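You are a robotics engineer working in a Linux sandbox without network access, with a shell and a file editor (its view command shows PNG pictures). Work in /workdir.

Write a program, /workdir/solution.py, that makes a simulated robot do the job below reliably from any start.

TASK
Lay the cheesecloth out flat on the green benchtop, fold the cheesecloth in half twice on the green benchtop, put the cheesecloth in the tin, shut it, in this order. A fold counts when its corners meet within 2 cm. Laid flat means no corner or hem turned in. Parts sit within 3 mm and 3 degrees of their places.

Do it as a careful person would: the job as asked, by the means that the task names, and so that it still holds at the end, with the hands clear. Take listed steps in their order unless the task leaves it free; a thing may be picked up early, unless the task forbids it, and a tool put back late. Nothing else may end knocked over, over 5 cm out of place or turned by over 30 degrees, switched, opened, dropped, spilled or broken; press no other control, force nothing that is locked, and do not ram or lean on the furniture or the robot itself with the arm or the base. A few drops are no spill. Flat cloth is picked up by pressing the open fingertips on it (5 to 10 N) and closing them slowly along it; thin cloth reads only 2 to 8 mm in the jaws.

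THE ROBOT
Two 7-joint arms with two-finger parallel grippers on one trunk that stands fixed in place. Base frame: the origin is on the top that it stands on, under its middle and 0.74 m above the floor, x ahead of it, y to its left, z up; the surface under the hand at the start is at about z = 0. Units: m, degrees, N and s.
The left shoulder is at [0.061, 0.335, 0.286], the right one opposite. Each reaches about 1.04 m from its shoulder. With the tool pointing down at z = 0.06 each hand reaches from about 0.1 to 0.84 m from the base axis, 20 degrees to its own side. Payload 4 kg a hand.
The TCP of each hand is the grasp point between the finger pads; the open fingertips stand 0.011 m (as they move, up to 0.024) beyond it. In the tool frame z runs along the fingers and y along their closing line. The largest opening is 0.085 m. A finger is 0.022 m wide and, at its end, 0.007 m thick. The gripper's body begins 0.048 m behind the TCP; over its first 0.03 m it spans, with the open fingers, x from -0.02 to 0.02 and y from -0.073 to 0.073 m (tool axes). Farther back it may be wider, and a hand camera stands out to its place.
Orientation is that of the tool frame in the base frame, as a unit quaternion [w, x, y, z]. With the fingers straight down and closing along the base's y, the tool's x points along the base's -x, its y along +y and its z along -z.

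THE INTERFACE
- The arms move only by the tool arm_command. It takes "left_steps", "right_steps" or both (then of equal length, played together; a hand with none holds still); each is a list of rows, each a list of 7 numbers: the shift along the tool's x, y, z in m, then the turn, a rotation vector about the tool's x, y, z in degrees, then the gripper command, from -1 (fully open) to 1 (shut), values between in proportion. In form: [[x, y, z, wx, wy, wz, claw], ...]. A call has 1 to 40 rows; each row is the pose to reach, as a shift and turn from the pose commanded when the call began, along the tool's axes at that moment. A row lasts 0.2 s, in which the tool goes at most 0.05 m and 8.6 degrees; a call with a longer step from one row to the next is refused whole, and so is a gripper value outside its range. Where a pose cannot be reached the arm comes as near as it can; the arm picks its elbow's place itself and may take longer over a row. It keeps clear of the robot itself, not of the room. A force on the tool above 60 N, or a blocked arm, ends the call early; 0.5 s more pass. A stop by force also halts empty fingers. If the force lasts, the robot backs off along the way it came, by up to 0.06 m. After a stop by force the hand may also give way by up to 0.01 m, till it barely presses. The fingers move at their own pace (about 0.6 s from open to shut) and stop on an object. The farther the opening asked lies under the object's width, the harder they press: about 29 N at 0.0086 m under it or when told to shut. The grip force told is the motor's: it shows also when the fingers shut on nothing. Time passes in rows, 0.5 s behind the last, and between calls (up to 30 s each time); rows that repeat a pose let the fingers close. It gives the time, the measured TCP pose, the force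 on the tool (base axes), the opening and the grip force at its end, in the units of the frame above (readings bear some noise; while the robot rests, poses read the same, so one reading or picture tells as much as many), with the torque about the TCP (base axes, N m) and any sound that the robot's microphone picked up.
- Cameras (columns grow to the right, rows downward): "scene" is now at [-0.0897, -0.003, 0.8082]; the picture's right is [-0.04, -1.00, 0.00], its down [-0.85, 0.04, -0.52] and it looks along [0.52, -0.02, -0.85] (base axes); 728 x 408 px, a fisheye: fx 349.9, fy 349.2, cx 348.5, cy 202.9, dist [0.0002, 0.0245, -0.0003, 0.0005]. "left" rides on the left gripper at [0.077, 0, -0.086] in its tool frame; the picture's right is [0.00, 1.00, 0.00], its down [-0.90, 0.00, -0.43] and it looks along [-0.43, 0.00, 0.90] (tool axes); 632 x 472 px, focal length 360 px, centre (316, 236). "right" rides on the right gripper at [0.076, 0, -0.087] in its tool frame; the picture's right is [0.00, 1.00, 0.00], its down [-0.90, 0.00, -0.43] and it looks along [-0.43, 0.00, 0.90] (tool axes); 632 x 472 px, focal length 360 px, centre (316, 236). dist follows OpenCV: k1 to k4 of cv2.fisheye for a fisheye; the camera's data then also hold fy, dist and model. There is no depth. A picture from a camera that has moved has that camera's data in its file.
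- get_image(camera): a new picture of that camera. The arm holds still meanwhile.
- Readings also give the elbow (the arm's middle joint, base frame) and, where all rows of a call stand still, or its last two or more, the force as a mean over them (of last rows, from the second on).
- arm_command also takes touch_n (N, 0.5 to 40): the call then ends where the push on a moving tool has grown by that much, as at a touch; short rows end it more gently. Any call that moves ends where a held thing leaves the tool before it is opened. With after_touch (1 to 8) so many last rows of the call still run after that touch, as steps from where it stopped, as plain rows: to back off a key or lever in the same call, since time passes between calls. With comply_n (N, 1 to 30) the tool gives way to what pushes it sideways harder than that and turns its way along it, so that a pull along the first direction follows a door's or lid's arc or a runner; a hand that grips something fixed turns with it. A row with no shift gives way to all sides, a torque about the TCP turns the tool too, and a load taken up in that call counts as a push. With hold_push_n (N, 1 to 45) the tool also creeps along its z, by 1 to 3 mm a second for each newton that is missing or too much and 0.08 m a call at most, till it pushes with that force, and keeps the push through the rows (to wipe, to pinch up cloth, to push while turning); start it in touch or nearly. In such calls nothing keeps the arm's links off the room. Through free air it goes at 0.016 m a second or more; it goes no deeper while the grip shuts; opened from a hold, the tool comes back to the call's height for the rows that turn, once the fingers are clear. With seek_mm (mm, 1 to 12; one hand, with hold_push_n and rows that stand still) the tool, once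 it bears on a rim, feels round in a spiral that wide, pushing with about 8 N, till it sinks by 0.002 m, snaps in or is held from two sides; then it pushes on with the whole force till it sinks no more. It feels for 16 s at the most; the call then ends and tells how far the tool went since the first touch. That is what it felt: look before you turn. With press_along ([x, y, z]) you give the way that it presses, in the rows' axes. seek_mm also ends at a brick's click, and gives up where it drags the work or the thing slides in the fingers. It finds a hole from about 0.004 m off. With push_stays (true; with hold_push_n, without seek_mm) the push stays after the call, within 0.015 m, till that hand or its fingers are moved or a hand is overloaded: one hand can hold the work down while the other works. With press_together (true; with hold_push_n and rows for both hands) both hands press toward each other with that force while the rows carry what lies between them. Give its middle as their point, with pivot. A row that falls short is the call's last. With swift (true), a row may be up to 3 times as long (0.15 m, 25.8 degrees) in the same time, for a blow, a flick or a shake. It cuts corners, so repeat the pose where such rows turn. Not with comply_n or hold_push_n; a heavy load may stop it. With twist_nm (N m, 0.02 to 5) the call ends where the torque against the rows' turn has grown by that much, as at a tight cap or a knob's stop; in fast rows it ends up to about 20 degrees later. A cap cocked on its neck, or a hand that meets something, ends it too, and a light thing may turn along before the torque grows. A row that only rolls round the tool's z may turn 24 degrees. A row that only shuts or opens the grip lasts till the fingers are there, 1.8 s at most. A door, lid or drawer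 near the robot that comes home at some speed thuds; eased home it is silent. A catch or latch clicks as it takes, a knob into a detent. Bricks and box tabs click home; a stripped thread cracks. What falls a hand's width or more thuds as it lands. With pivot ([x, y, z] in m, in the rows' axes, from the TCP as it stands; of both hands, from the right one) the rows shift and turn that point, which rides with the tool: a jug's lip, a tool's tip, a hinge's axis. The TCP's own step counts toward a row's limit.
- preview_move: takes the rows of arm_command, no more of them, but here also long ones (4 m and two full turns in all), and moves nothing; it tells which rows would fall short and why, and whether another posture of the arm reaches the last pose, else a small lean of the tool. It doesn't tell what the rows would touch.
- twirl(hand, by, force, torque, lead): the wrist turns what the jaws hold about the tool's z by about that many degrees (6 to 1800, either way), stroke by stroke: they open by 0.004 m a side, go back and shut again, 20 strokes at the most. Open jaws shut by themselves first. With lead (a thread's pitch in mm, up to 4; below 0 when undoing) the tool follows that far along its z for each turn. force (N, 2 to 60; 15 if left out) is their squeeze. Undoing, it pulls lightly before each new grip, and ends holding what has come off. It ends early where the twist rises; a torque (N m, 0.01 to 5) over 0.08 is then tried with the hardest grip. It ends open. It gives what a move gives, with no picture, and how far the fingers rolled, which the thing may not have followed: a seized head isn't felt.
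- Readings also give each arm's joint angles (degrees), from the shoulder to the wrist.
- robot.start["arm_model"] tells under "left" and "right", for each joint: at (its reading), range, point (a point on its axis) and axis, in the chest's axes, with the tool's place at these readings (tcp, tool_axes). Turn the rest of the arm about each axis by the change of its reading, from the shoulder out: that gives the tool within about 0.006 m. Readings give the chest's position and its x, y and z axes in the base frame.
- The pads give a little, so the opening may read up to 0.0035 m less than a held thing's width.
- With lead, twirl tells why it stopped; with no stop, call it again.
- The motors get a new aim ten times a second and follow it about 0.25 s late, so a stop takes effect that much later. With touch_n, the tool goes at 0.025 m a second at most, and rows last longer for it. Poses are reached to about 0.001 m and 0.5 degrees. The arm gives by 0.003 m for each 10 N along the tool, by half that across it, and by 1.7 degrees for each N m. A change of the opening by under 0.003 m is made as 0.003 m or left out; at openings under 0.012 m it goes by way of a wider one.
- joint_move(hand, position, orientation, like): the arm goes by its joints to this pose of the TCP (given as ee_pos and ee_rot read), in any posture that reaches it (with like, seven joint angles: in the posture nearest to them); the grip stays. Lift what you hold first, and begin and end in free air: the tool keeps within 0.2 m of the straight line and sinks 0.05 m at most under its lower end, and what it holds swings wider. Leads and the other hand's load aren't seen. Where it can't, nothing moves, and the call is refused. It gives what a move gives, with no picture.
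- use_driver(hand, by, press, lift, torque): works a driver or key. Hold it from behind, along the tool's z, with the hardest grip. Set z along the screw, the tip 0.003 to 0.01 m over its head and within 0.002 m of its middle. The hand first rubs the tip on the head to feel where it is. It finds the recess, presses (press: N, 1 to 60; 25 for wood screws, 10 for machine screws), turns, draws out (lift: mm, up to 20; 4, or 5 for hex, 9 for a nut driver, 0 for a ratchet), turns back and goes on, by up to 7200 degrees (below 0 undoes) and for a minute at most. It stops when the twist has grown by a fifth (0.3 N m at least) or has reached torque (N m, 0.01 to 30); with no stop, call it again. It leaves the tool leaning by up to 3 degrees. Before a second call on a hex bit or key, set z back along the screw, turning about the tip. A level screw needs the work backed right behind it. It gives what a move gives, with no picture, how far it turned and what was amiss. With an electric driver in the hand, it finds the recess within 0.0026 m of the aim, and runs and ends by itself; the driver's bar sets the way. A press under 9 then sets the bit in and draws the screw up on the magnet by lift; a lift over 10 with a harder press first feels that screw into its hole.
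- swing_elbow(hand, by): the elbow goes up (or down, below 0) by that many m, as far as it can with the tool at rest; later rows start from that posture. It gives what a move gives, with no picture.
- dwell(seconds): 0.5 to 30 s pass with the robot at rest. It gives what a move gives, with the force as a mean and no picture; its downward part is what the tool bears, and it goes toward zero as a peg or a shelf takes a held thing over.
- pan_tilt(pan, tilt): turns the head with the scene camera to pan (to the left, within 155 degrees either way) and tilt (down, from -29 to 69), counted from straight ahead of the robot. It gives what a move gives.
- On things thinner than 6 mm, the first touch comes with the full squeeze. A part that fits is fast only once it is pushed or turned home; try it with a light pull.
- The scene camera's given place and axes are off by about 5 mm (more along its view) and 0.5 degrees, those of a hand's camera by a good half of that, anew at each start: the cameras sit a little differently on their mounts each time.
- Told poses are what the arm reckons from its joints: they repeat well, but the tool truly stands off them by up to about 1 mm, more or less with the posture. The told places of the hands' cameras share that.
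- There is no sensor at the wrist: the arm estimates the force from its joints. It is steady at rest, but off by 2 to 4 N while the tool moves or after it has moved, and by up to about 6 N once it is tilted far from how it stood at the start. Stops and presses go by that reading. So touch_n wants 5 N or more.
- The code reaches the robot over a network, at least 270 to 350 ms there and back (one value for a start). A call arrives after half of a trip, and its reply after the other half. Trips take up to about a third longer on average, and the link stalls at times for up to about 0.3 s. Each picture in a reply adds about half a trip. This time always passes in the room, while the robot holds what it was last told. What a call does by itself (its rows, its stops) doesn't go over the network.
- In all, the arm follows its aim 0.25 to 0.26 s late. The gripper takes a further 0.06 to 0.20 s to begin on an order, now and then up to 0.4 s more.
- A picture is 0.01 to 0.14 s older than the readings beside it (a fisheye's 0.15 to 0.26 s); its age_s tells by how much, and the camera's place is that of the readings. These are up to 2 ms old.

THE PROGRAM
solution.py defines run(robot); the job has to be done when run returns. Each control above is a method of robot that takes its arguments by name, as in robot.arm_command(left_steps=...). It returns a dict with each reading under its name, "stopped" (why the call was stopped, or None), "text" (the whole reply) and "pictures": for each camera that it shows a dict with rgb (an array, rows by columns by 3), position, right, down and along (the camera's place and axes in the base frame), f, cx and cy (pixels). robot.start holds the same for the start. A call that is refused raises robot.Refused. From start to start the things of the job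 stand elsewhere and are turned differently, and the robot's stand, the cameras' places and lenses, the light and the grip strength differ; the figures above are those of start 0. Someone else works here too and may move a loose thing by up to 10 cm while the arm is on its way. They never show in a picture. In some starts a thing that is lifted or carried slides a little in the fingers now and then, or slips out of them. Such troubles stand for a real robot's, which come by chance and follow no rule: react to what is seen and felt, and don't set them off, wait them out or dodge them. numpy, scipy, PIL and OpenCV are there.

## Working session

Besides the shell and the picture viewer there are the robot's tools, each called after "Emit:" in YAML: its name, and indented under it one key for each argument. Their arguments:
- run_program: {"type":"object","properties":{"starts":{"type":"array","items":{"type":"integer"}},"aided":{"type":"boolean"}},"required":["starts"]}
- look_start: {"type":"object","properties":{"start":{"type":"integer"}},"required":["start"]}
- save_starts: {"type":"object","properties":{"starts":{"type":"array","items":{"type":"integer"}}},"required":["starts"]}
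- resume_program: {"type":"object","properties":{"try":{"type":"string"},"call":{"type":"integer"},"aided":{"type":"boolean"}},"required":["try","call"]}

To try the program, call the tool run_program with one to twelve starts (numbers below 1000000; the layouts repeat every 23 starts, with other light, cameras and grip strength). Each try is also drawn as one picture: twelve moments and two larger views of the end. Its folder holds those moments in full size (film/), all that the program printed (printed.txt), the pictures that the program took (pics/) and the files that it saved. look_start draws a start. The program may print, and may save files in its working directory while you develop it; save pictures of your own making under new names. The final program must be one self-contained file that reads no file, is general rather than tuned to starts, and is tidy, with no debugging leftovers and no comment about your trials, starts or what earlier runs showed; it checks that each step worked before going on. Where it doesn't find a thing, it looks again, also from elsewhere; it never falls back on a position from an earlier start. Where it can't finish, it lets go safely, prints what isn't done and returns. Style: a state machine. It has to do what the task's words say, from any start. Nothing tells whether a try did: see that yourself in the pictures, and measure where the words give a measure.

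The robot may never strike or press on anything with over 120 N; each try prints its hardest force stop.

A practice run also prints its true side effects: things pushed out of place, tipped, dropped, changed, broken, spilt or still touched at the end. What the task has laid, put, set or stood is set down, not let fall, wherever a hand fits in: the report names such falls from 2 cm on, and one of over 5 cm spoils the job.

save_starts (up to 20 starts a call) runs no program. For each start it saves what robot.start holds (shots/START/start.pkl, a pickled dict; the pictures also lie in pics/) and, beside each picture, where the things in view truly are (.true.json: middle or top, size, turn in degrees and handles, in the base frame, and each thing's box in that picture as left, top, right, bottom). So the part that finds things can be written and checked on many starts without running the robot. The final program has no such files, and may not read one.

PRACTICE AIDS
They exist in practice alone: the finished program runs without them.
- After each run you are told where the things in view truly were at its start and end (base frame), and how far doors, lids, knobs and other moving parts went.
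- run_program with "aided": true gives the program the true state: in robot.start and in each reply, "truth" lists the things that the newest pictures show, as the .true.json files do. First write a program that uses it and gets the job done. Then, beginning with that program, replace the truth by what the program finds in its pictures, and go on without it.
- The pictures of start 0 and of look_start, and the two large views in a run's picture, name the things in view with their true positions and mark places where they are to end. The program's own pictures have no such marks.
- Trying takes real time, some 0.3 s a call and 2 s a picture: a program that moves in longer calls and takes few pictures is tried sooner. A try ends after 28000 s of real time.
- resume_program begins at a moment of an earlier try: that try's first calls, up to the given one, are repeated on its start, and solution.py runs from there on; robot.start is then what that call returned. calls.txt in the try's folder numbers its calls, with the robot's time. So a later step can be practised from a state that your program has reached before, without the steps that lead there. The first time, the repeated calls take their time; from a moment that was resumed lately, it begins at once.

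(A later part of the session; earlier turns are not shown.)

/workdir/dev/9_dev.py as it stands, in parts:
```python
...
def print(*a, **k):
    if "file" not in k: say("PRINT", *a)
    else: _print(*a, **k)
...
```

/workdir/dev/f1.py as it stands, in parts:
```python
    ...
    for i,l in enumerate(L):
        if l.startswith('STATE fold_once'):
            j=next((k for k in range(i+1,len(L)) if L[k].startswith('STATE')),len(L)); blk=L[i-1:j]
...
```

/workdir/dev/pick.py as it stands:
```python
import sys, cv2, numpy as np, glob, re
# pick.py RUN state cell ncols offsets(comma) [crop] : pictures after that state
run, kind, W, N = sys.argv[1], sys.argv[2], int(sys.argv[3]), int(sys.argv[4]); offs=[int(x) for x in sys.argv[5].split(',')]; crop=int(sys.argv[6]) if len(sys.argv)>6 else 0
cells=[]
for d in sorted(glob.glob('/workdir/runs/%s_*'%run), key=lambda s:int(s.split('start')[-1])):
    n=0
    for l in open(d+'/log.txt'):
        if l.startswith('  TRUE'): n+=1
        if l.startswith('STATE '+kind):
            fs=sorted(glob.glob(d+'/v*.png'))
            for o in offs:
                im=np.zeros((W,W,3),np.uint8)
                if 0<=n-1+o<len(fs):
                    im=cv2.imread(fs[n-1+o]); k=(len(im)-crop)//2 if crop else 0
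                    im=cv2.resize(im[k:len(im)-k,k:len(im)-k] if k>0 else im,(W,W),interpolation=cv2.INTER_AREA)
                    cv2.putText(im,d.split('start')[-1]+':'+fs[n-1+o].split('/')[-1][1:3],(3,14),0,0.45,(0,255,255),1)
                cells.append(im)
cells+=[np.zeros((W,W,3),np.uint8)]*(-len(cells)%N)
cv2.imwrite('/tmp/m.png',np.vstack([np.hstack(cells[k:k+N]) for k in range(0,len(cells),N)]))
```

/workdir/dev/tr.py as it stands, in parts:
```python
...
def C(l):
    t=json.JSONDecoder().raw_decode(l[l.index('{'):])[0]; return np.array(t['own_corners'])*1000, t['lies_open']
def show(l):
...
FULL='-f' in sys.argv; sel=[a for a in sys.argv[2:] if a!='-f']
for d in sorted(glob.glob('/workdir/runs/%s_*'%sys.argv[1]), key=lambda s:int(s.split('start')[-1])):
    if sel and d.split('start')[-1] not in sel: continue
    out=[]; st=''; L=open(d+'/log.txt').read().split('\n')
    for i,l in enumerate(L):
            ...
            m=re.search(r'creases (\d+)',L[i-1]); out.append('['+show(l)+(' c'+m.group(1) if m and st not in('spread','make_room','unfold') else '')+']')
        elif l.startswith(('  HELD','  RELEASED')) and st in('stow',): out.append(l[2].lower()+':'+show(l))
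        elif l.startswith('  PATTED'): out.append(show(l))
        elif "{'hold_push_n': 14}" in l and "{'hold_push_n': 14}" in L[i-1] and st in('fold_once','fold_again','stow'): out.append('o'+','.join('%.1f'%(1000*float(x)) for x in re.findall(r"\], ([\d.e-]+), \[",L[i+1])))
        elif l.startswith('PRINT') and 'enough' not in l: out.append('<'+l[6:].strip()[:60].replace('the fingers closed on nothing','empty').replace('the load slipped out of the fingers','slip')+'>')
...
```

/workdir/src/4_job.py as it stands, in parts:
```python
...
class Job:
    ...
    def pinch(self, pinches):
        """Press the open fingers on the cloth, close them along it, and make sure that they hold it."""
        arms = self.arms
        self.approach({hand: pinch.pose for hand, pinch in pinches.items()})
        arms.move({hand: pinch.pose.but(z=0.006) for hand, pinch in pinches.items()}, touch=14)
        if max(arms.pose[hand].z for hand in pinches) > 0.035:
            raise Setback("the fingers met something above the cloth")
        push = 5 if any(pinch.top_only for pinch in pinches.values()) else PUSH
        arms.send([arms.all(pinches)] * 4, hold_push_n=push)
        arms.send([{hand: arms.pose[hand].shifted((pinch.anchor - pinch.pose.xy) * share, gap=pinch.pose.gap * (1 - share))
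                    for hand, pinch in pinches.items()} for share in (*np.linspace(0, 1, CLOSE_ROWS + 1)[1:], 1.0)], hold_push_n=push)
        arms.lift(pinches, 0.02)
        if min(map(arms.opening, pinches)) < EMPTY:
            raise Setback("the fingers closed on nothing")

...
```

Emit:
run_program:
  starts: [0,1,3,4,6,8,9,11,13,14,16,17]
  aided: true

```text
start 0: the program ran to its end; ended at 240 s after 91 calls; force stops 0; side effects: none; picture: runs/072_start0/film.png
truly, at the start (base frame, m): cheesecloth middle [0.363, -0.005, 0.021], its own corners [[0.33, -0.099, 0.001], [0.294, 0.02, 0.001], [0.263, 0.051, 0.03], [0.48, -0.039, 0.001]], 25% lying open; green benchtop top [0.28, -0.05, 0.0], turned -90.0 degrees; cloth tin top [0.351, 0.32, 0.004], turned 64.0 degrees; tin middle [0.351, 0.32, 0.023], turned 64.0 degrees; blue tin lid middle [0.354, -0.369, 0.022], turned -25.0 degrees
truly, at the end (base frame, m): cheesecloth middle [0.315, -0.022, 0.006], its own corners [[0.247, 0.052, 0.006], [0.239, 0.062, 0.001], [0.355, -0.082, 0.012], [0.237, 0.077, 0.015]], 25% lying open; green benchtop top [0.28, -0.05, 0.0], turned -90.0 degrees; cloth tin top [0.351, 0.32, 0.004], turned 64.0 degrees; tin middle [0.351, 0.32, 0.023], turned 64.0 degrees; blue tin lid middle [0.362, -0.47, 0.022], turned 0.0 degrees

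start 1: the program ran to its end; ended at 473 s after 187 calls; force stops 0; side effects: none; picture: runs/072_start1/film.png
truly, at the start (base frame, m): cheesecloth middle [0.416, -0.023, 0.02], its own corners [[0.339, -0.086, 0.001], [0.355, 0.043, 0.001], [0.379, 0.076, 0.038], [0.511, -0.107, 0.001]], 27% lying open; green benchtop top [0.28, -0.05, 0.0], turned -90.0 degrees; cloth tin top [0.3, 0.342, 0.004], turned -75.0 degrees; tin middle [0.3, 0.342, 0.023], turned -75.0 degrees; blue tin lid middle [0.43, -0.336, 0.022], turned 11.0 degrees
truly, at the end (base frame, m): cheesecloth middle [0.435, 0.03, 0.003], its own corners [[0.252, 0.097, 0.011], [0.272, 0.096, 0.001], [0.61, 0.118, 0.002], [0.598, 0.122, 0.002]], 51% lying open; green benchtop top [0.28, -0.05, 0.0], turned -90.0 degrees; cloth tin top [0.3, 0.342, 0.004], turned -75.0 degrees; tin middle [0.3, 0.342, 0.023], turned -75.0 degrees; blue tin lid middle [0.479, -0.451, 0.022], turned 0.0 degrees

start 3: the program ran to its end; ended at 322 s after 116 calls; force stops 0; side effects: none; picture: runs/072_start3/film.png
truly, at the start (base frame, m): cheesecloth middle [0.419, 0.119, 0.02], its own corners [[0.321, 0.127, 0.001], [0.421, 0.192, 0.001], [0.472, 0.219, 0.04], [0.395, -0.003, 0.001]], 26% lying open; green benchtop top [0.304, 0.191, 0.0], turned -135.0 degrees; cloth tin top [0.625, 0.396, 0.004], turned -166.0 degrees; tin middle [0.625, 0.396, 0.023], turned -166.0 degrees; blue tin lid middle [0.193, -0.098, 0.022], turned 140.0 degrees
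truly, at the end (base frame, m): cheesecloth middle [0.419, 0.119, 0.02], its own corners [[0.321, 0.127, 0.001], [0.421, 0.192, 0.001], [0.472, 0.219, 0.04], [0.395, -0.003, 0.001]], 26% lying open; green benchtop top [0.304, 0.191, 0.0], turned -135.0 degrees; cloth tin top [0.625, 0.396, 0.004], turned -166.0 degrees; tin middle [0.625, 0.396, 0.023], turned -166.0 degrees; blue tin lid middle [0.107, -0.16, 0.022], turned 150.0 degrees

start 4: the program ran to its end; ended at 419 s after 159 calls; force stops 0; side effects: none; picture: runs/072_start4/film.png
truly, at the start (base frame, m): cheesecloth middle [0.474, -0.049, 0.021], its own corners [[0.415, -0.137, 0.001], [0.412, -0.01, 0.001], [0.412, 0.079, 0.007], [0.553, -0.136, 0.002]], 29% lying open; green benchtop top [0.28, -0.05, 0.0], turned -90.0 degrees; cloth tin top [0.433, 0.358, 0.004], turned 179.0 degrees; tin middle [0.433, 0.358, 0.023], turned 179.0 degrees; blue tin lid middle [0.324, -0.34, 0.022], turned 112.0 degrees
truly, at the end (base frame, m): cheesecloth middle [0.292, -0.103, 0.006], its own corners [[0.237, -0.185, 0.022], [0.218, -0.181, 0.001], [0.239, -0.195, 0.001], [0.205, -0.196, 0.008]], 27% lying open; green benchtop top [0.28, -0.05, 0.0], turned -90.0 degrees; cloth tin top [0.433, 0.358, 0.004], turned 179.0 degrees; tin middle [0.433, 0.358, 0.023], turned 179.0 degrees; blue tin lid middle [0.332, -0.393, 0.022], turned 112.0 degrees

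start 6: the program ran to its end; ended at 477 s after 190 calls; force stops 0; side effects: none; picture: runs/072_start6/film.png
truly, at the start (base frame, m): cheesecloth middle [0.412, -0.067, 0.022], its own corners [[0.345, -0.144, 0.001], [0.352, -0.025, 0.001], [0.364, 0.033, 0.038], [0.54, -0.143, 0.002]], 29% lying open; green benchtop top [0.28, -0.05, 0.0], turned -90.0 degrees; cloth tin top [0.417, 0.288, 0.004], turned 81.0 degrees; tin middle [0.417, 0.288, 0.023], turned 81.0 degrees; blue tin lid middle [0.353, -0.403, 0.022], turned -30.0 degrees
truly, at the end (base frame, m): cheesecloth middle [0.439, -0.136, 0.001], its own corners [[0.27, -0.323, 0.001], [0.612, -0.288, 0.026], [0.607, 0.047, 0.01], [0.257, 0.029, 0.001]], 99% lying open; green benchtop top [0.28, -0.05, 0.0], turned -90.0 degrees; cloth tin top [0.417, 0.288, 0.004], turned 81.0 degrees; tin middle [0.417, 0.288, 0.023], turned 81.0 degrees; blue tin lid middle [0.339, -0.488, 0.022], turned 0.0 degrees

start 8: the program ran to its end; ended at 289 s after 109 calls; force stops 0; side effects: none; picture: runs/072_start8/film.png
truly, at the start (base frame, m): cheesecloth middle [0.412, 0.101, 0.019], its own corners [[0.308, 0.094, 0.001], [0.407, 0.176, 0.001], [0.436, 0.22, 0.019], [0.42, -0.017, 0.001]], 28% lying open; green benchtop top [0.304, 0.191, 0.0], turned -135.0 degrees; cloth tin top [0.646, 0.325, 0.004], turned 158.0 degrees; tin middle [0.646, 0.325, 0.023], turned 158.0 degrees; blue tin lid middle [0.222, -0.107, 0.022], turned 41.0 degrees
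truly, at the end (base frame, m): cheesecloth middle [0.476, 0.064, 0.005], its own corners [[0.61, 0.06, 0.018], [0.595, 0.055, 0.005], [0.598, 0.055, 0.003], [0.398, 0.081, 0.02]], 27% lying open; green benchtop top [0.304, 0.191, 0.0], turned -135.0 degrees; cloth tin top [0.646, 0.325, 0.004], turned 158.0 degrees; tin middle [0.646, 0.325, 0.023], turned 158.0 degrees; blue tin lid middle [0.395, 0.544, 0.022], turned 45.0 degrees

start 9: the program ran to its end; ended at 352 s after 138 calls; force stops 0; side effects: none; picture: runs/072_start9/film.png
truly, at the start (base frame, m): cheesecloth middle [0.466, -0.089, 0.02], its own corners [[0.385, -0.145, 0.001], [0.417, -0.026, 0.001], [0.441, 0.015, 0.042], [0.51, -0.183, 0.001]], 24% lying open; green benchtop top [0.28, -0.05, 0.0], turned -90.0 degrees; cloth tin top [0.42, 0.331, 0.004], turned 64.0 degrees; tin middle [0.42, 0.331, 0.023], turned 64.0 degrees; blue tin lid middle [0.35, -0.44, 0.022], turned -51.0 degrees
truly, at the end (base frame, m): cheesecloth middle [0.312, 0.013, 0.006], its own corners [[0.212, 0.099, 0.001], [0.271, 0.092, 0.004], [0.247, 0.101, 0.002], [0.23, 0.103, 0.001]], 28% lying open; green benchtop top [0.28, -0.05, 0.0], turned -90.0 degrees; cloth tin top [0.42, 0.331, 0.004], turned 64.0 degrees; tin middle [0.42, 0.331, 0.023], turned 64.0 degrees; blue tin lid middle [0.294, -0.51, 0.022], turned -52.0 degrees

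start 11: the program ran to its end; ended at 250 s after 94 calls; force stops 0; side effects: none; picture: runs/072_start11/film.png
truly, at the start (base frame, m): cheesecloth middle [0.429, 0.009, 0.021], its own corners [[0.347, -0.05, 0.001], [0.359, 0.076, 0.001], [0.39, 0.068, 0.042], [0.477, -0.09, 0.001]], 24% lying open; green benchtop top [0.28, -0.05, 0.0], turned -90.0 degrees; cloth tin top [0.39, 0.426, 0.004], turned 6.0 degrees; tin middle [0.39, 0.426, 0.023], turned 6.0 degrees; blue tin lid middle [0.314, -0.289, 0.022], turned -175.0 degrees
truly, at the end (base frame, m): cheesecloth middle [0.303, -0.059, 0.006], its own corners [[0.238, -0.148, 0.001], [0.245, -0.162, 0.001], [0.223, -0.168, 0.014], [0.323, 0.004, 0.018]], 27% lying open; green benchtop top [0.28, -0.05, 0.0], turned -90.0 degrees; cloth tin top [0.39, 0.426, 0.004], turned 6.0 degrees; tin middle [0.39, 0.426, 0.023], turned 6.0 degrees; blue tin lid middle [0.327, -0.354, 0.022], turned 180.0 degrees

start 13: the program ran to its end; ended at 326 s after 123 calls; force stops 0; side effects: none; picture: runs/072_start13/film.png
truly, at the start (base frame, m): cheesecloth middle [0.127, 0.128, 0.019], its own corners [[0.205, 0.163, 0.001], [0.197, 0.058, 0.001], [0.171, 0.055, 0.038], [-0.001, 0.2, 0.001]], 27% lying open; green benchtop top [0.27, 0.1, 0.0], turned 90.0 degrees; cloth tin top [0.346, -0.271, 0.004], turned 81.0 degrees; tin middle [0.346, -0.271, 0.023], turned 81.0 degrees; blue tin lid middle [0.263, 0.35, 0.022], turned -98.0 degrees
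truly, at the end (base frame, m): cheesecloth middle [0.502, 0.037, 0.005], its own corners [[0.591, -0.042, 0.003], [0.614, -0.017, 0.009], [0.605, -0.011, 0.012], [0.585, -0.041, 0.001]], 27% lying open; green benchtop top [0.27, 0.1, 0.0], turned 90.0 degrees; cloth tin top [0.346, -0.271, 0.004], turned 81.0 degrees; tin middle [0.346, -0.271, 0.023], turned 81.0 degrees; blue tin lid middle [0.298, 0.496, 0.022], turned -89.0 degrees

start 14: the program ran to its end; ended at 312 s after 107 calls; force stops 0; side effects: none; picture: runs/072_start14/film.png
truly, at the start (base frame, m): cheesecloth middle [0.439, -0.047, 0.022], its own corners [[0.401, -0.141, 0.001], [0.366, -0.021, 0.001], [0.364, 0.051, 0.039], [0.506, -0.102, 0.002]], 25% lying open; green benchtop top [0.28, -0.05, 0.0], turned -90.0 degrees; cloth tin top [0.33, 0.34, 0.004], turned 163.0 degrees; tin middle [0.33, 0.34, 0.023], turned 163.0 degrees; blue tin lid middle [0.358, -0.46, 0.022], turned -29.0 degrees
truly, at the end (base frame, m): cheesecloth middle [0.334, 0.331, 0.01], its own corners [[0.298, 0.43, 0.01], [0.284, 0.417, 0.005], [0.28, 0.441, 0.011], [0.268, 0.429, 0.005]], 27% lying open; green benchtop top [0.28, -0.05, 0.0], turned -90.0 degrees; cloth tin top [0.33, 0.34, 0.004], turned 163.0 degrees; tin middle [0.33, 0.34, 0.023], turned 163.0 degrees; blue tin lid middle [0.358, -0.46, 0.022], turned -29.0 degrees

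start 16: the program ran to its end; ended at 437 s after 164 calls; force stops 0; side effects: none; picture: runs/072_start16/film.png
truly, at the start (base frame, m): cheesecloth middle [0.419, -0.075, 0.018], its own corners [[0.356, -0.158, 0.001], [0.34, -0.028, 0.001], [0.341, -0.03, 0.013], [0.549, -0.152, 0.001]], 28% lying open; green benchtop top [0.28, -0.05, 0.0], turned -90.0 degrees; cloth tin top [0.439, 0.36, 0.004], turned -14.0 degrees; tin middle [0.439, 0.36, 0.023], turned -14.0 degrees; blue tin lid middle [0.453, -0.452, 0.022], turned -162.0 degrees
truly, at the end (base frame, m): cheesecloth middle [0.389, -0.051, 0.002], its own corners [[0.219, -0.236, 0.001], [0.214, 0.105, 0.001], [0.556, 0.137, 0.003], [0.567, -0.215, 0.012]], 97% lying open; green benchtop top [0.28, -0.05, 0.0], turned -90.0 degrees; cloth tin top [0.439, 0.36, 0.004], turned -14.0 degrees; tin middle [0.439, 0.36, 0.023], turned -14.0 degrees; blue tin lid middle [0.491, -0.431, 0.022], turned -180.0 degrees

start 17: the program ran to its end; ended at 280 s after 101 calls; force stops 0; side effects: none; picture: runs/072_start17/film.png
truly, at the start (base frame, m): cheesecloth middle [0.475, 0.004, 0.021], its own corners [[0.417, -0.078, 0.001], [0.409, 0.041, 0.001], [0.44, 0.112, 0.049], [0.567, -0.079, 0.001]], 28% lying open; green benchtop top [0.28, -0.05, 0.0], turned -90.0 degrees; cloth tin top [0.368, 0.315, 0.004], turned -106.0 degrees; tin middle [0.368, 0.315, 0.023], turned -106.0 degrees; blue tin lid middle [0.429, -0.434, 0.022], turned 63.0 degrees
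truly, at the end (base frame, m): cheesecloth middle [0.308, 0.008, 0.005], its own corners [[0.238, 0.098, 0.004], [0.233, 0.079, 0.001], [0.226, 0.093, 0.007], [0.218, 0.101, 0.015]], 27% lying open; green benchtop top [0.28, -0.05, 0.0], turned -90.0 degrees; cloth tin top [0.368, 0.315, 0.004], turned -106.0 degrees; tin middle [0.368, 0.315, 0.023], turned -106.0 degrees; blue tin lid middle [0.432, -0.463, 0.022], turned 79.0 degrees
```

```bash
cd /workdir; python3 dev/tr.py 072; python3 dev/pick.py 072 fold_again 300 5 1 300
```

```text
0: [25%] s [97%] 
    F1 o0.0,1.9 <fold_once: empty> [98% c0] 
    F1 o2.4,1.9 [p23,6 c174] press p23,6 p18,6 {F_SWEEP:0.0,F_SLIDE:0.0175} F2 o2.9,3.1 [25% c2723] t=239.0 END 25%
1: <make_room: the knob is not between the fingers> [27%] s [86%] s <spread: slip> [37%] s [81%] s [97%] iron [97% c476] iron [96% c486] s [94%] s [99%] 
    F1 o2.1,2.1 t=472.8 END p22,12
3: <make_room: the knob is not between the fingers> <make_room: a move was stopped: stopped in row 9 (left hand):> <make_room: slip> <make_room: slip> <make_room: slip> <make_room: slip> <Stopped, as 'survey' was tried too often. Not done: lay the > t=322.1 END 26%
4: <make_room: the fingers met something at the knob> [28%] s [56%] s [95%] 
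    F1 o1.9,1.9 [p24,15 c33] iron [p25,20 c0] s [85%] s [97%] 
    F1 o1.9,2.5 [p4,16 c298] press p4,29 p4,28 {F_SWEEP:0.0,F_SLIDE:0.0175} F2 o4.7,1.9 [K36/34 c388] t=418.8 END K36/34
6: [28%] s [87%] s [97%] iron [98% c0] iron [99% c0] s [94%] s [86%] s [93%] s [97%] s [99%] iron [99% c73] iron [99% c91] t=476.3 END 99%
8: <make_room: the knob is not between the fingers> [28%] s [82%] s [98%] 
    F1 o2.3,1.7 [p4,11 c190] press p4,6 p4,6 {F_SWEEP:0.025,F_SLIDE:0.0} F2 o4.4,2.7 [27% c2144] t=288.7 END 27%
9: <make_room: the knob is not between the fingers> [24%] s <spread: slip> [32%] s [31%] s [48%] s [97%] 
    F1 o2.3,2.0 [p7,29 c652] press p7,28 p6,28 {F_SWEEP:0.025,F_SLIDE:0.0} F2 o2.3,10.6 [K59/59 c126] t=351.4 END K59/59
11: [24%] s [89%] s [97%] 
    F1 o2.5,2.0 [p13,19 c0] press p14,19 p14,19 {F_SWEEP:0.0,F_SLIDE:0.0175} F2 o4.0,2.5 [27% c2621] t=248.9 END 27%
13: [27%] s [47%] s <spread: empty> [47%] s [97%] 
    F1 o1.5,0.0 <fold_once: empty> [96% c60] 
    F1 o1.5,2.4 [p6,18 c75] press p5,14 p6,14 {F_SWEEP:0.025,F_SLIDE:0.0} F2 o2.7,2.7 [K38/37 c172] t=325.1 END K38/37
14: [25%] s [77%] s [97%] 
    F1 o1.6,1.9 [p19,26 c222] press p19,28 p19,28 {F_SWEEP:0.0,F_SLIDE:0.0175} F2 o2.4,2.4 [K27/27 c96] press K28/28 {BITE:0.05,TILT:6,SWEEP:0.02} stow o3.5 h:K32/24 r:K31/26 K30/30 tin [K30/30 c83] t=310.8 END K30/30
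16: [28%] s [67%] s <spread: slip> <inspect: the tin or the lid has moved> [26%] s [48%] s [91%] s <spread: slip> [43%] s [94%] s [97%] t=436.5 END 97%
17: [28%] s [82%] s [97%] 
    F1 o2.0,2.0 [p21,10 c107] press p21,7 p20,7 {F_SWEEP:0.0,F_SLIDE:0.0175} F2 o3.2,3.2 [K30/26 c453] t=278.9 END K30/26
```

```bash
cd /workdir; cat > dev/fd.py <<'EOF'
import sys,glob,re,json,numpy as np
# fd.py RUN...: per fold and hand: error of the carried corners (ahead, outward, z) held / released, and how far the lower corners slid
def C(l): return np.array(json.JSONDecoder().raw_decode(l[l.index('{'):])[0]['own_corners'])*1000
for d in sorted(sum([glob.glob('/workdir/runs/%s_*'%r) for r in sys.argv[1:]],[]), key=lambda s:(s.split('_start')[0],int(s.split('start')[-1]))):
    L=open(d+'/log.txt').read().split('\n')
    for i,l in enumerate(L):
        if l.startswith('STATE fold_'):
            j=next((k for k in range(i+1,len(L)) if L[k].startswith('STATE')),len(L)); blk=L[i:j]
            P=[x for x in blk if 'PINCH' in x]; H=[x for x in blk if x.startswith('  HELD')]; R=[x for x in blk if x.startswith('  RELEASED')]
            if not(P and H and R): continue
            b=C([x for x in L[:i] if x.startswith(('  TRUE','  PATTED'))][-1]); h=C(H[0]); r=C(R[0]); P=eval(P[0][7:]); hp=[k for k,x in enumerate(blk) if 'hold_push_n' in x]
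            op=re.findall(r"\], ([\d.e-]+), \[",blk[hp[-1]+1]); out=[]; V=[re.sub(r"[' {}]|F_",'',x[x.index('{'):]) for x in L[i-1:i+2] if 'VARY' in x]
            u=np.array([np.cos(np.radians(P[0][2])),np.sin(np.radians(P[0][2]))]); mid=np.mean([p[1] for p in P],axis=0)*1000
            for p,o in zip(P,op):
                a=np.array(p[1])*1000; v=np.array([-u[1],u[0]]); v*=np.sign(v@(a-mid)) or 1; s='%s l%d o%.1f'%(p[0][0],np.dot(p[4],v),1000*float(o))
                near=[k for k in range(4) if np.linalg.norm(b[k,:2]-a)<80]; tg=[k for k in range(4) if np.linalg.norm(b[k,:2]-a-300*u)<90]
                if near and tg:
                    f=lambda e:'%d,%d'%(e[:2]@u,e[:2]@v)
                    s+=' slid(%s)'%f(r[tg].mean(0)-b[tg].mean(0))
                    for k in sorted(near,key=lambda k:b[k,2]): s+=' [was %s z%d held %s z%d -> %s z%d]'%(f(b[k]-np.append(a,0)),b[k,2],f(h[k]-b[tg].mean(0)),h[k,2],f(r[k]-r[tg].mean(0)),r[k,2])
                out.append(s)
            print(d.split('/')[-1].replace('start',''),l.split()[1][5:],P[0][2],*V,' | '.join(out))
EOF
python3 dev/fd.py 072; python3 dev/fd.py 071 | grep once
```

```text
072_0 once 92 l l-17 o2.4 slid(0,1) [was -32,15 z1 held -12,-9 z5 -> -10,-9 z20] | r l0 o1.9 slid(-1,-2) [was -22,19 z5 held -11,-3 z24 -> 3,2 z5]
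072_0 again -179 SWEEP:0.0,SLIDE:0.0175 l l5 o2.9 slid(-3,-2) [was -26,12 z1 held -115,-144 z15 -> -109,-140 z12] [was -28,16 z5 held -15,7 z13 -> 5,20 z15] | r l6 o3.1
072_1 once 89 l l-18 o2.1 slid(-4,0) [was -25,18 z2 held -3,20 z10 -> 0,20 z11] | r l0 o2.1 slid(10,10) [was -14,5 z12 held -8,-19 z23 -> 3,-12 z2]
072_4 once -89 l l0 o1.9 slid(4,1) [was -22,17 z11 held -28,-14 z19 -> 0,0 z31] | r l-12 o1.9 slid(-8,1) [was -20,15 z15 held -15,-14 z32 -> 22,-10 z1]
072_4 once -90 l l-6 o1.9 slid(-1,0) [was -15,13 z17 held -15,-5 z27 -> 4,-2 z1] | r l-12 o2.5 slid(10,3) [was -25,21 z4 held -11,-3 z20 -> 0,-11 z22]
072_4 again -178 SWEEP:0.0,SLIDE:0.0175 l l5 o4.7 | r l6 o1.9 slid(2,1) [was -27,12 z1 held -7,-4 z13 -> -8,-2 z22] [was -25,16 z1 held -3,-9 z32 -> 23,7 z8]
072_8 once -42 l l5 o2.3 slid(18,0) [was -28,17 z1 held -10,0 z11 -> -9,0 z18] | r l-17 o1.7 slid(-1,-1) [was -24,13 z10 held -11,0 z14 -> 2,2 z3]
072_8 again 43 SWEEP:0.025,SLIDE:0.0 l l17 o4.4 | r l17 o2.7 slid(-3,0) [was -25,9 z1 held -135,-153 z21 -> -127,-154 z20] [was -27,12 z3 held -19,2 z13 -> 13,5 z18]
072_9 once 89 l l-18 o2.3 slid(0,3) [was -24,12 z1 held -20,-19 z5 -> -9,-21 z22] | r l0 o2.0 slid(-1,6) [was -24,24 z7 held -11,8 z22 -> -5,4 z9]
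072_9 again 177 SWEEP:0.025,SLIDE:0.0 l l6 o2.3 slid(-13,10) [was -31,11 z6 held -7,5 z36 -> 47,0 z1] [was -28,17 z6 held -6,13 z24 -> 29,4 z1] | r l5 o10.6
072_11 once -88 l l-5 o2.5 slid(4,2) [was -29,15 z11 held -10,0 z10 -> 7,-1 z19] | r l-12 o2.0 slid(-8,9) [was -22,21 z7 held -13,-5 z15 -> 12,-6 z1]
072_11 again -178 SWEEP:0.0,SLIDE:0.0175 l l5 o4.0 | r l6 o2.5 slid(-10,-3) [was -30,-3 z1 held -96,-157 z21 -> -86,-156 z17] [was -27,13 z9 held -15,5 z17 -> 18,12 z14]
072_13 once -82 l l0 o1.5 slid(0,-4) [was -19,18 z1 held -8,0 z21 -> 1,5 z4] | r l-17 o2.4 slid(16,4) [was -27,18 z4 held -16,-3 z5 -> -7,-7 z19]
072_13 again 14 SWEEP:0.025,SLIDE:0.0 l l12 o2.7 | r l11 o2.7 slid(-9,6) [was -33,9 z5 held -11,-7 z24 -> 23,-25 z12] [was -19,12 z10 held -11,-3 z22 -> 31,-17 z9]
072_14 once 90 l l-18 o1.6 slid(-10,2) [was -26,21 z4 held -17,-8 z13 -> 3,-17 z9] | r l0 o1.9 slid(14,-1) [was -26,15 z13 held -17,0 z14 -> -22,-5 z20]
072_14 again -175 SWEEP:0.0,SLIDE:0.0175 l l5 o2.4 slid(1,-7) [was -26,17 z6 held -6,-6 z25 -> 4,3 z16] [was -19,-5 z20 held -7,-40 z26 -> 17,-7 z1] | r l6 o2.4
072_17 once 89 l l-18 o2.0 slid(0,-1) [was -23,16 z1 held -13,0 z7 -> 15,-6 z14] | r l0 o2.0 slid(8,4) [was -20,17 z12 held -15,6 z10 -> 1,-1 z11]
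072_17 again -179 SWEEP:0.0,SLIDE:0.0175 l l5 o3.2 slid(8,-10) [was -29,10 z1 held -13,-1 z20 -> 9,4 z7] [was -29,13 z8 held -13,5 z17 -> 17,12 z15] | r l6 o3.2
071_0 once -180 F1_HEIGHT:0.165,F1_SWEEP:0.03,F1_SLIDE:0.0,F1_LEAN:0 r l0 o1.9 slid(4,1) [was -21,17 z12 held -11,-8 z31 -> 0,-2 z11] | l l0 o1.7 slid(0,-2) [was -22,19 z5 held -15,7 z20 -> 1,9 z5]
071_1 once -180 F1_HEIGHT:0.165,F1_SWEEP:0.0,F1_SLIDE:0.0175,F1_LEAN:0 r l0 o2.1 slid(0,3) [was -18,17 z13 held -13,-5 z27 -> 2,0 z3] | l l0 o1.6 slid(28,1) [was -21,20 z11 held -6,3 z23 -> -2,0 z9]
071_2 once -179 F1_HEIGHT:0.165,F1_SWEEP:0.03,F1_SLIDE:0.0,F1_LEAN:0 r l0 o2.0 slid(-5,0) [was -26,20 z10 held -17,-9 z30 -> 2,-2 z2] | l l0 o2.0 slid(8,-1) [was -23,19 z10 held -17,0 z27 -> -4,0 z8]
071_3 once 137 F1_HEIGHT:0.135,F1_SWEEP:0.0,F1_SLIDE:0.0175,F1_LEAN:0 r l0 o2.1 slid(4,-2) [was -21,19 z10 held -15,0 z28 -> -4,3 z5] | l l0 o2.1 slid(-2,0) [was -25,19 z10 held -16,-2 z23 -> 5,-3 z3]
071_4 once -179 F1_HEIGHT:0.135,F1_SWEEP:0.03,F1_SLIDE:0.0,F1_LEAN:0 r l0 o1.5 slid(20,0) [was -24,18 z12 held -12,-6 z28 -> -18,-2 z11] | l l0 o1.5 slid(10,0) [was -22,21 z11 held -13,-2 z25 -> -10,0 z3]
071_5 once 179 F1_HEIGHT:0.165,F1_SWEEP:0.03,F1_SLIDE:0.0,F1_LEAN:0 r l0 o1.6 slid(6,-2) [was -23,19 z1 held -7,-1 z27 -> 1,1 z8] | l l0 o2.0 slid(12,3) [was -25,15 z7 held -12,-7 z30 -> 1,-6 z4]
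071_6 once 180 F1_HEIGHT:0.165,F1_SWEEP:0.0,F1_SLIDE:0.0175,F1_LEAN:0 r l0 o1.7 slid(13,0) [was -21,19 z13 held -11,-9 z29 -> -9,0 z5] | l l0 o1.7 slid(1,-1) [was -22,20 z12 held -12,-1 z25 -> 3,0 z6]
071_8 once 134 F1_HEIGHT:0.135,F1_SWEEP:0.03,F1_SLIDE:0.0,F1_LEAN:0 r l0 o2.1 slid(9,0) [was -18,15 z11 held -14,0 z26 -> -9,3 z9] | l l0 o2.1 slid(2,0) [was -19,20 z9 held -16,0 z22 -> -4,0 z2]
071_9 once -180 F1_HEIGHT:0.135,F1_SWEEP:0.03,F1_SLIDE:0.0,F1_LEAN:0 r l0 o2.0 slid(24,1) [was -35,16 z7 held -8,-2 z15 -> -4,-5 z17] | l l0 o2.3 slid(-1,-3) [was -27,22 z8 held -11,1 z25 -> 3,5 z5]
071_10 once 135 F1_HEIGHT:0.135,F1_SWEEP:0.0,F1_SLIDE:0.0175,F1_LEAN:0 r l0 o1.6 slid(-24,-8) [was -24,20 z1 held -291,-176 z1 -> -266,-170 z1] | l l0 o0.8 slid(50,1) [was -10,14 z15 held -12,-4 z24 -> -45,-14 z16]
071_10 once 134 F1_HEIGHT:0.165,F1_SWEEP:0.0,F1_SLIDE:0.0175,F1_LEAN:0 r l0 o2.0 slid(0,-1) [was -21,22 z12 held -14,3 z24 -> 0,6 z4] | l l0 o2.0 slid(6,0) [was -18,19 z13 held -5,1 z24 -> 1,0 z5]
071_11 once -178 F1_HEIGHT:0.135,F1_SWEEP:0.0,F1_SLIDE:0.0175,F1_LEAN:0 r l0 o1.5 slid(28,2) [was -23,17 z13 held -16,-9 z31 -> -21,-5 z4] | l l0 o1.5 slid(18,-4) [was -22,23 z12 held -18,-7 z30 -> -18,1 z3]
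071_11 once -179 F1_HEIGHT:0.165,F1_SWEEP:0.0,F1_SLIDE:0.0175,F1_LEAN:0 r l0 o1.5 slid(13,-2) [was -28,20 z1 held -12,0 z10 -> -8,4 z17] | l l0 o2.5 slid(-12,1) [was -20,21 z11 held -19,1 z26 -> 7,3 z1]
```

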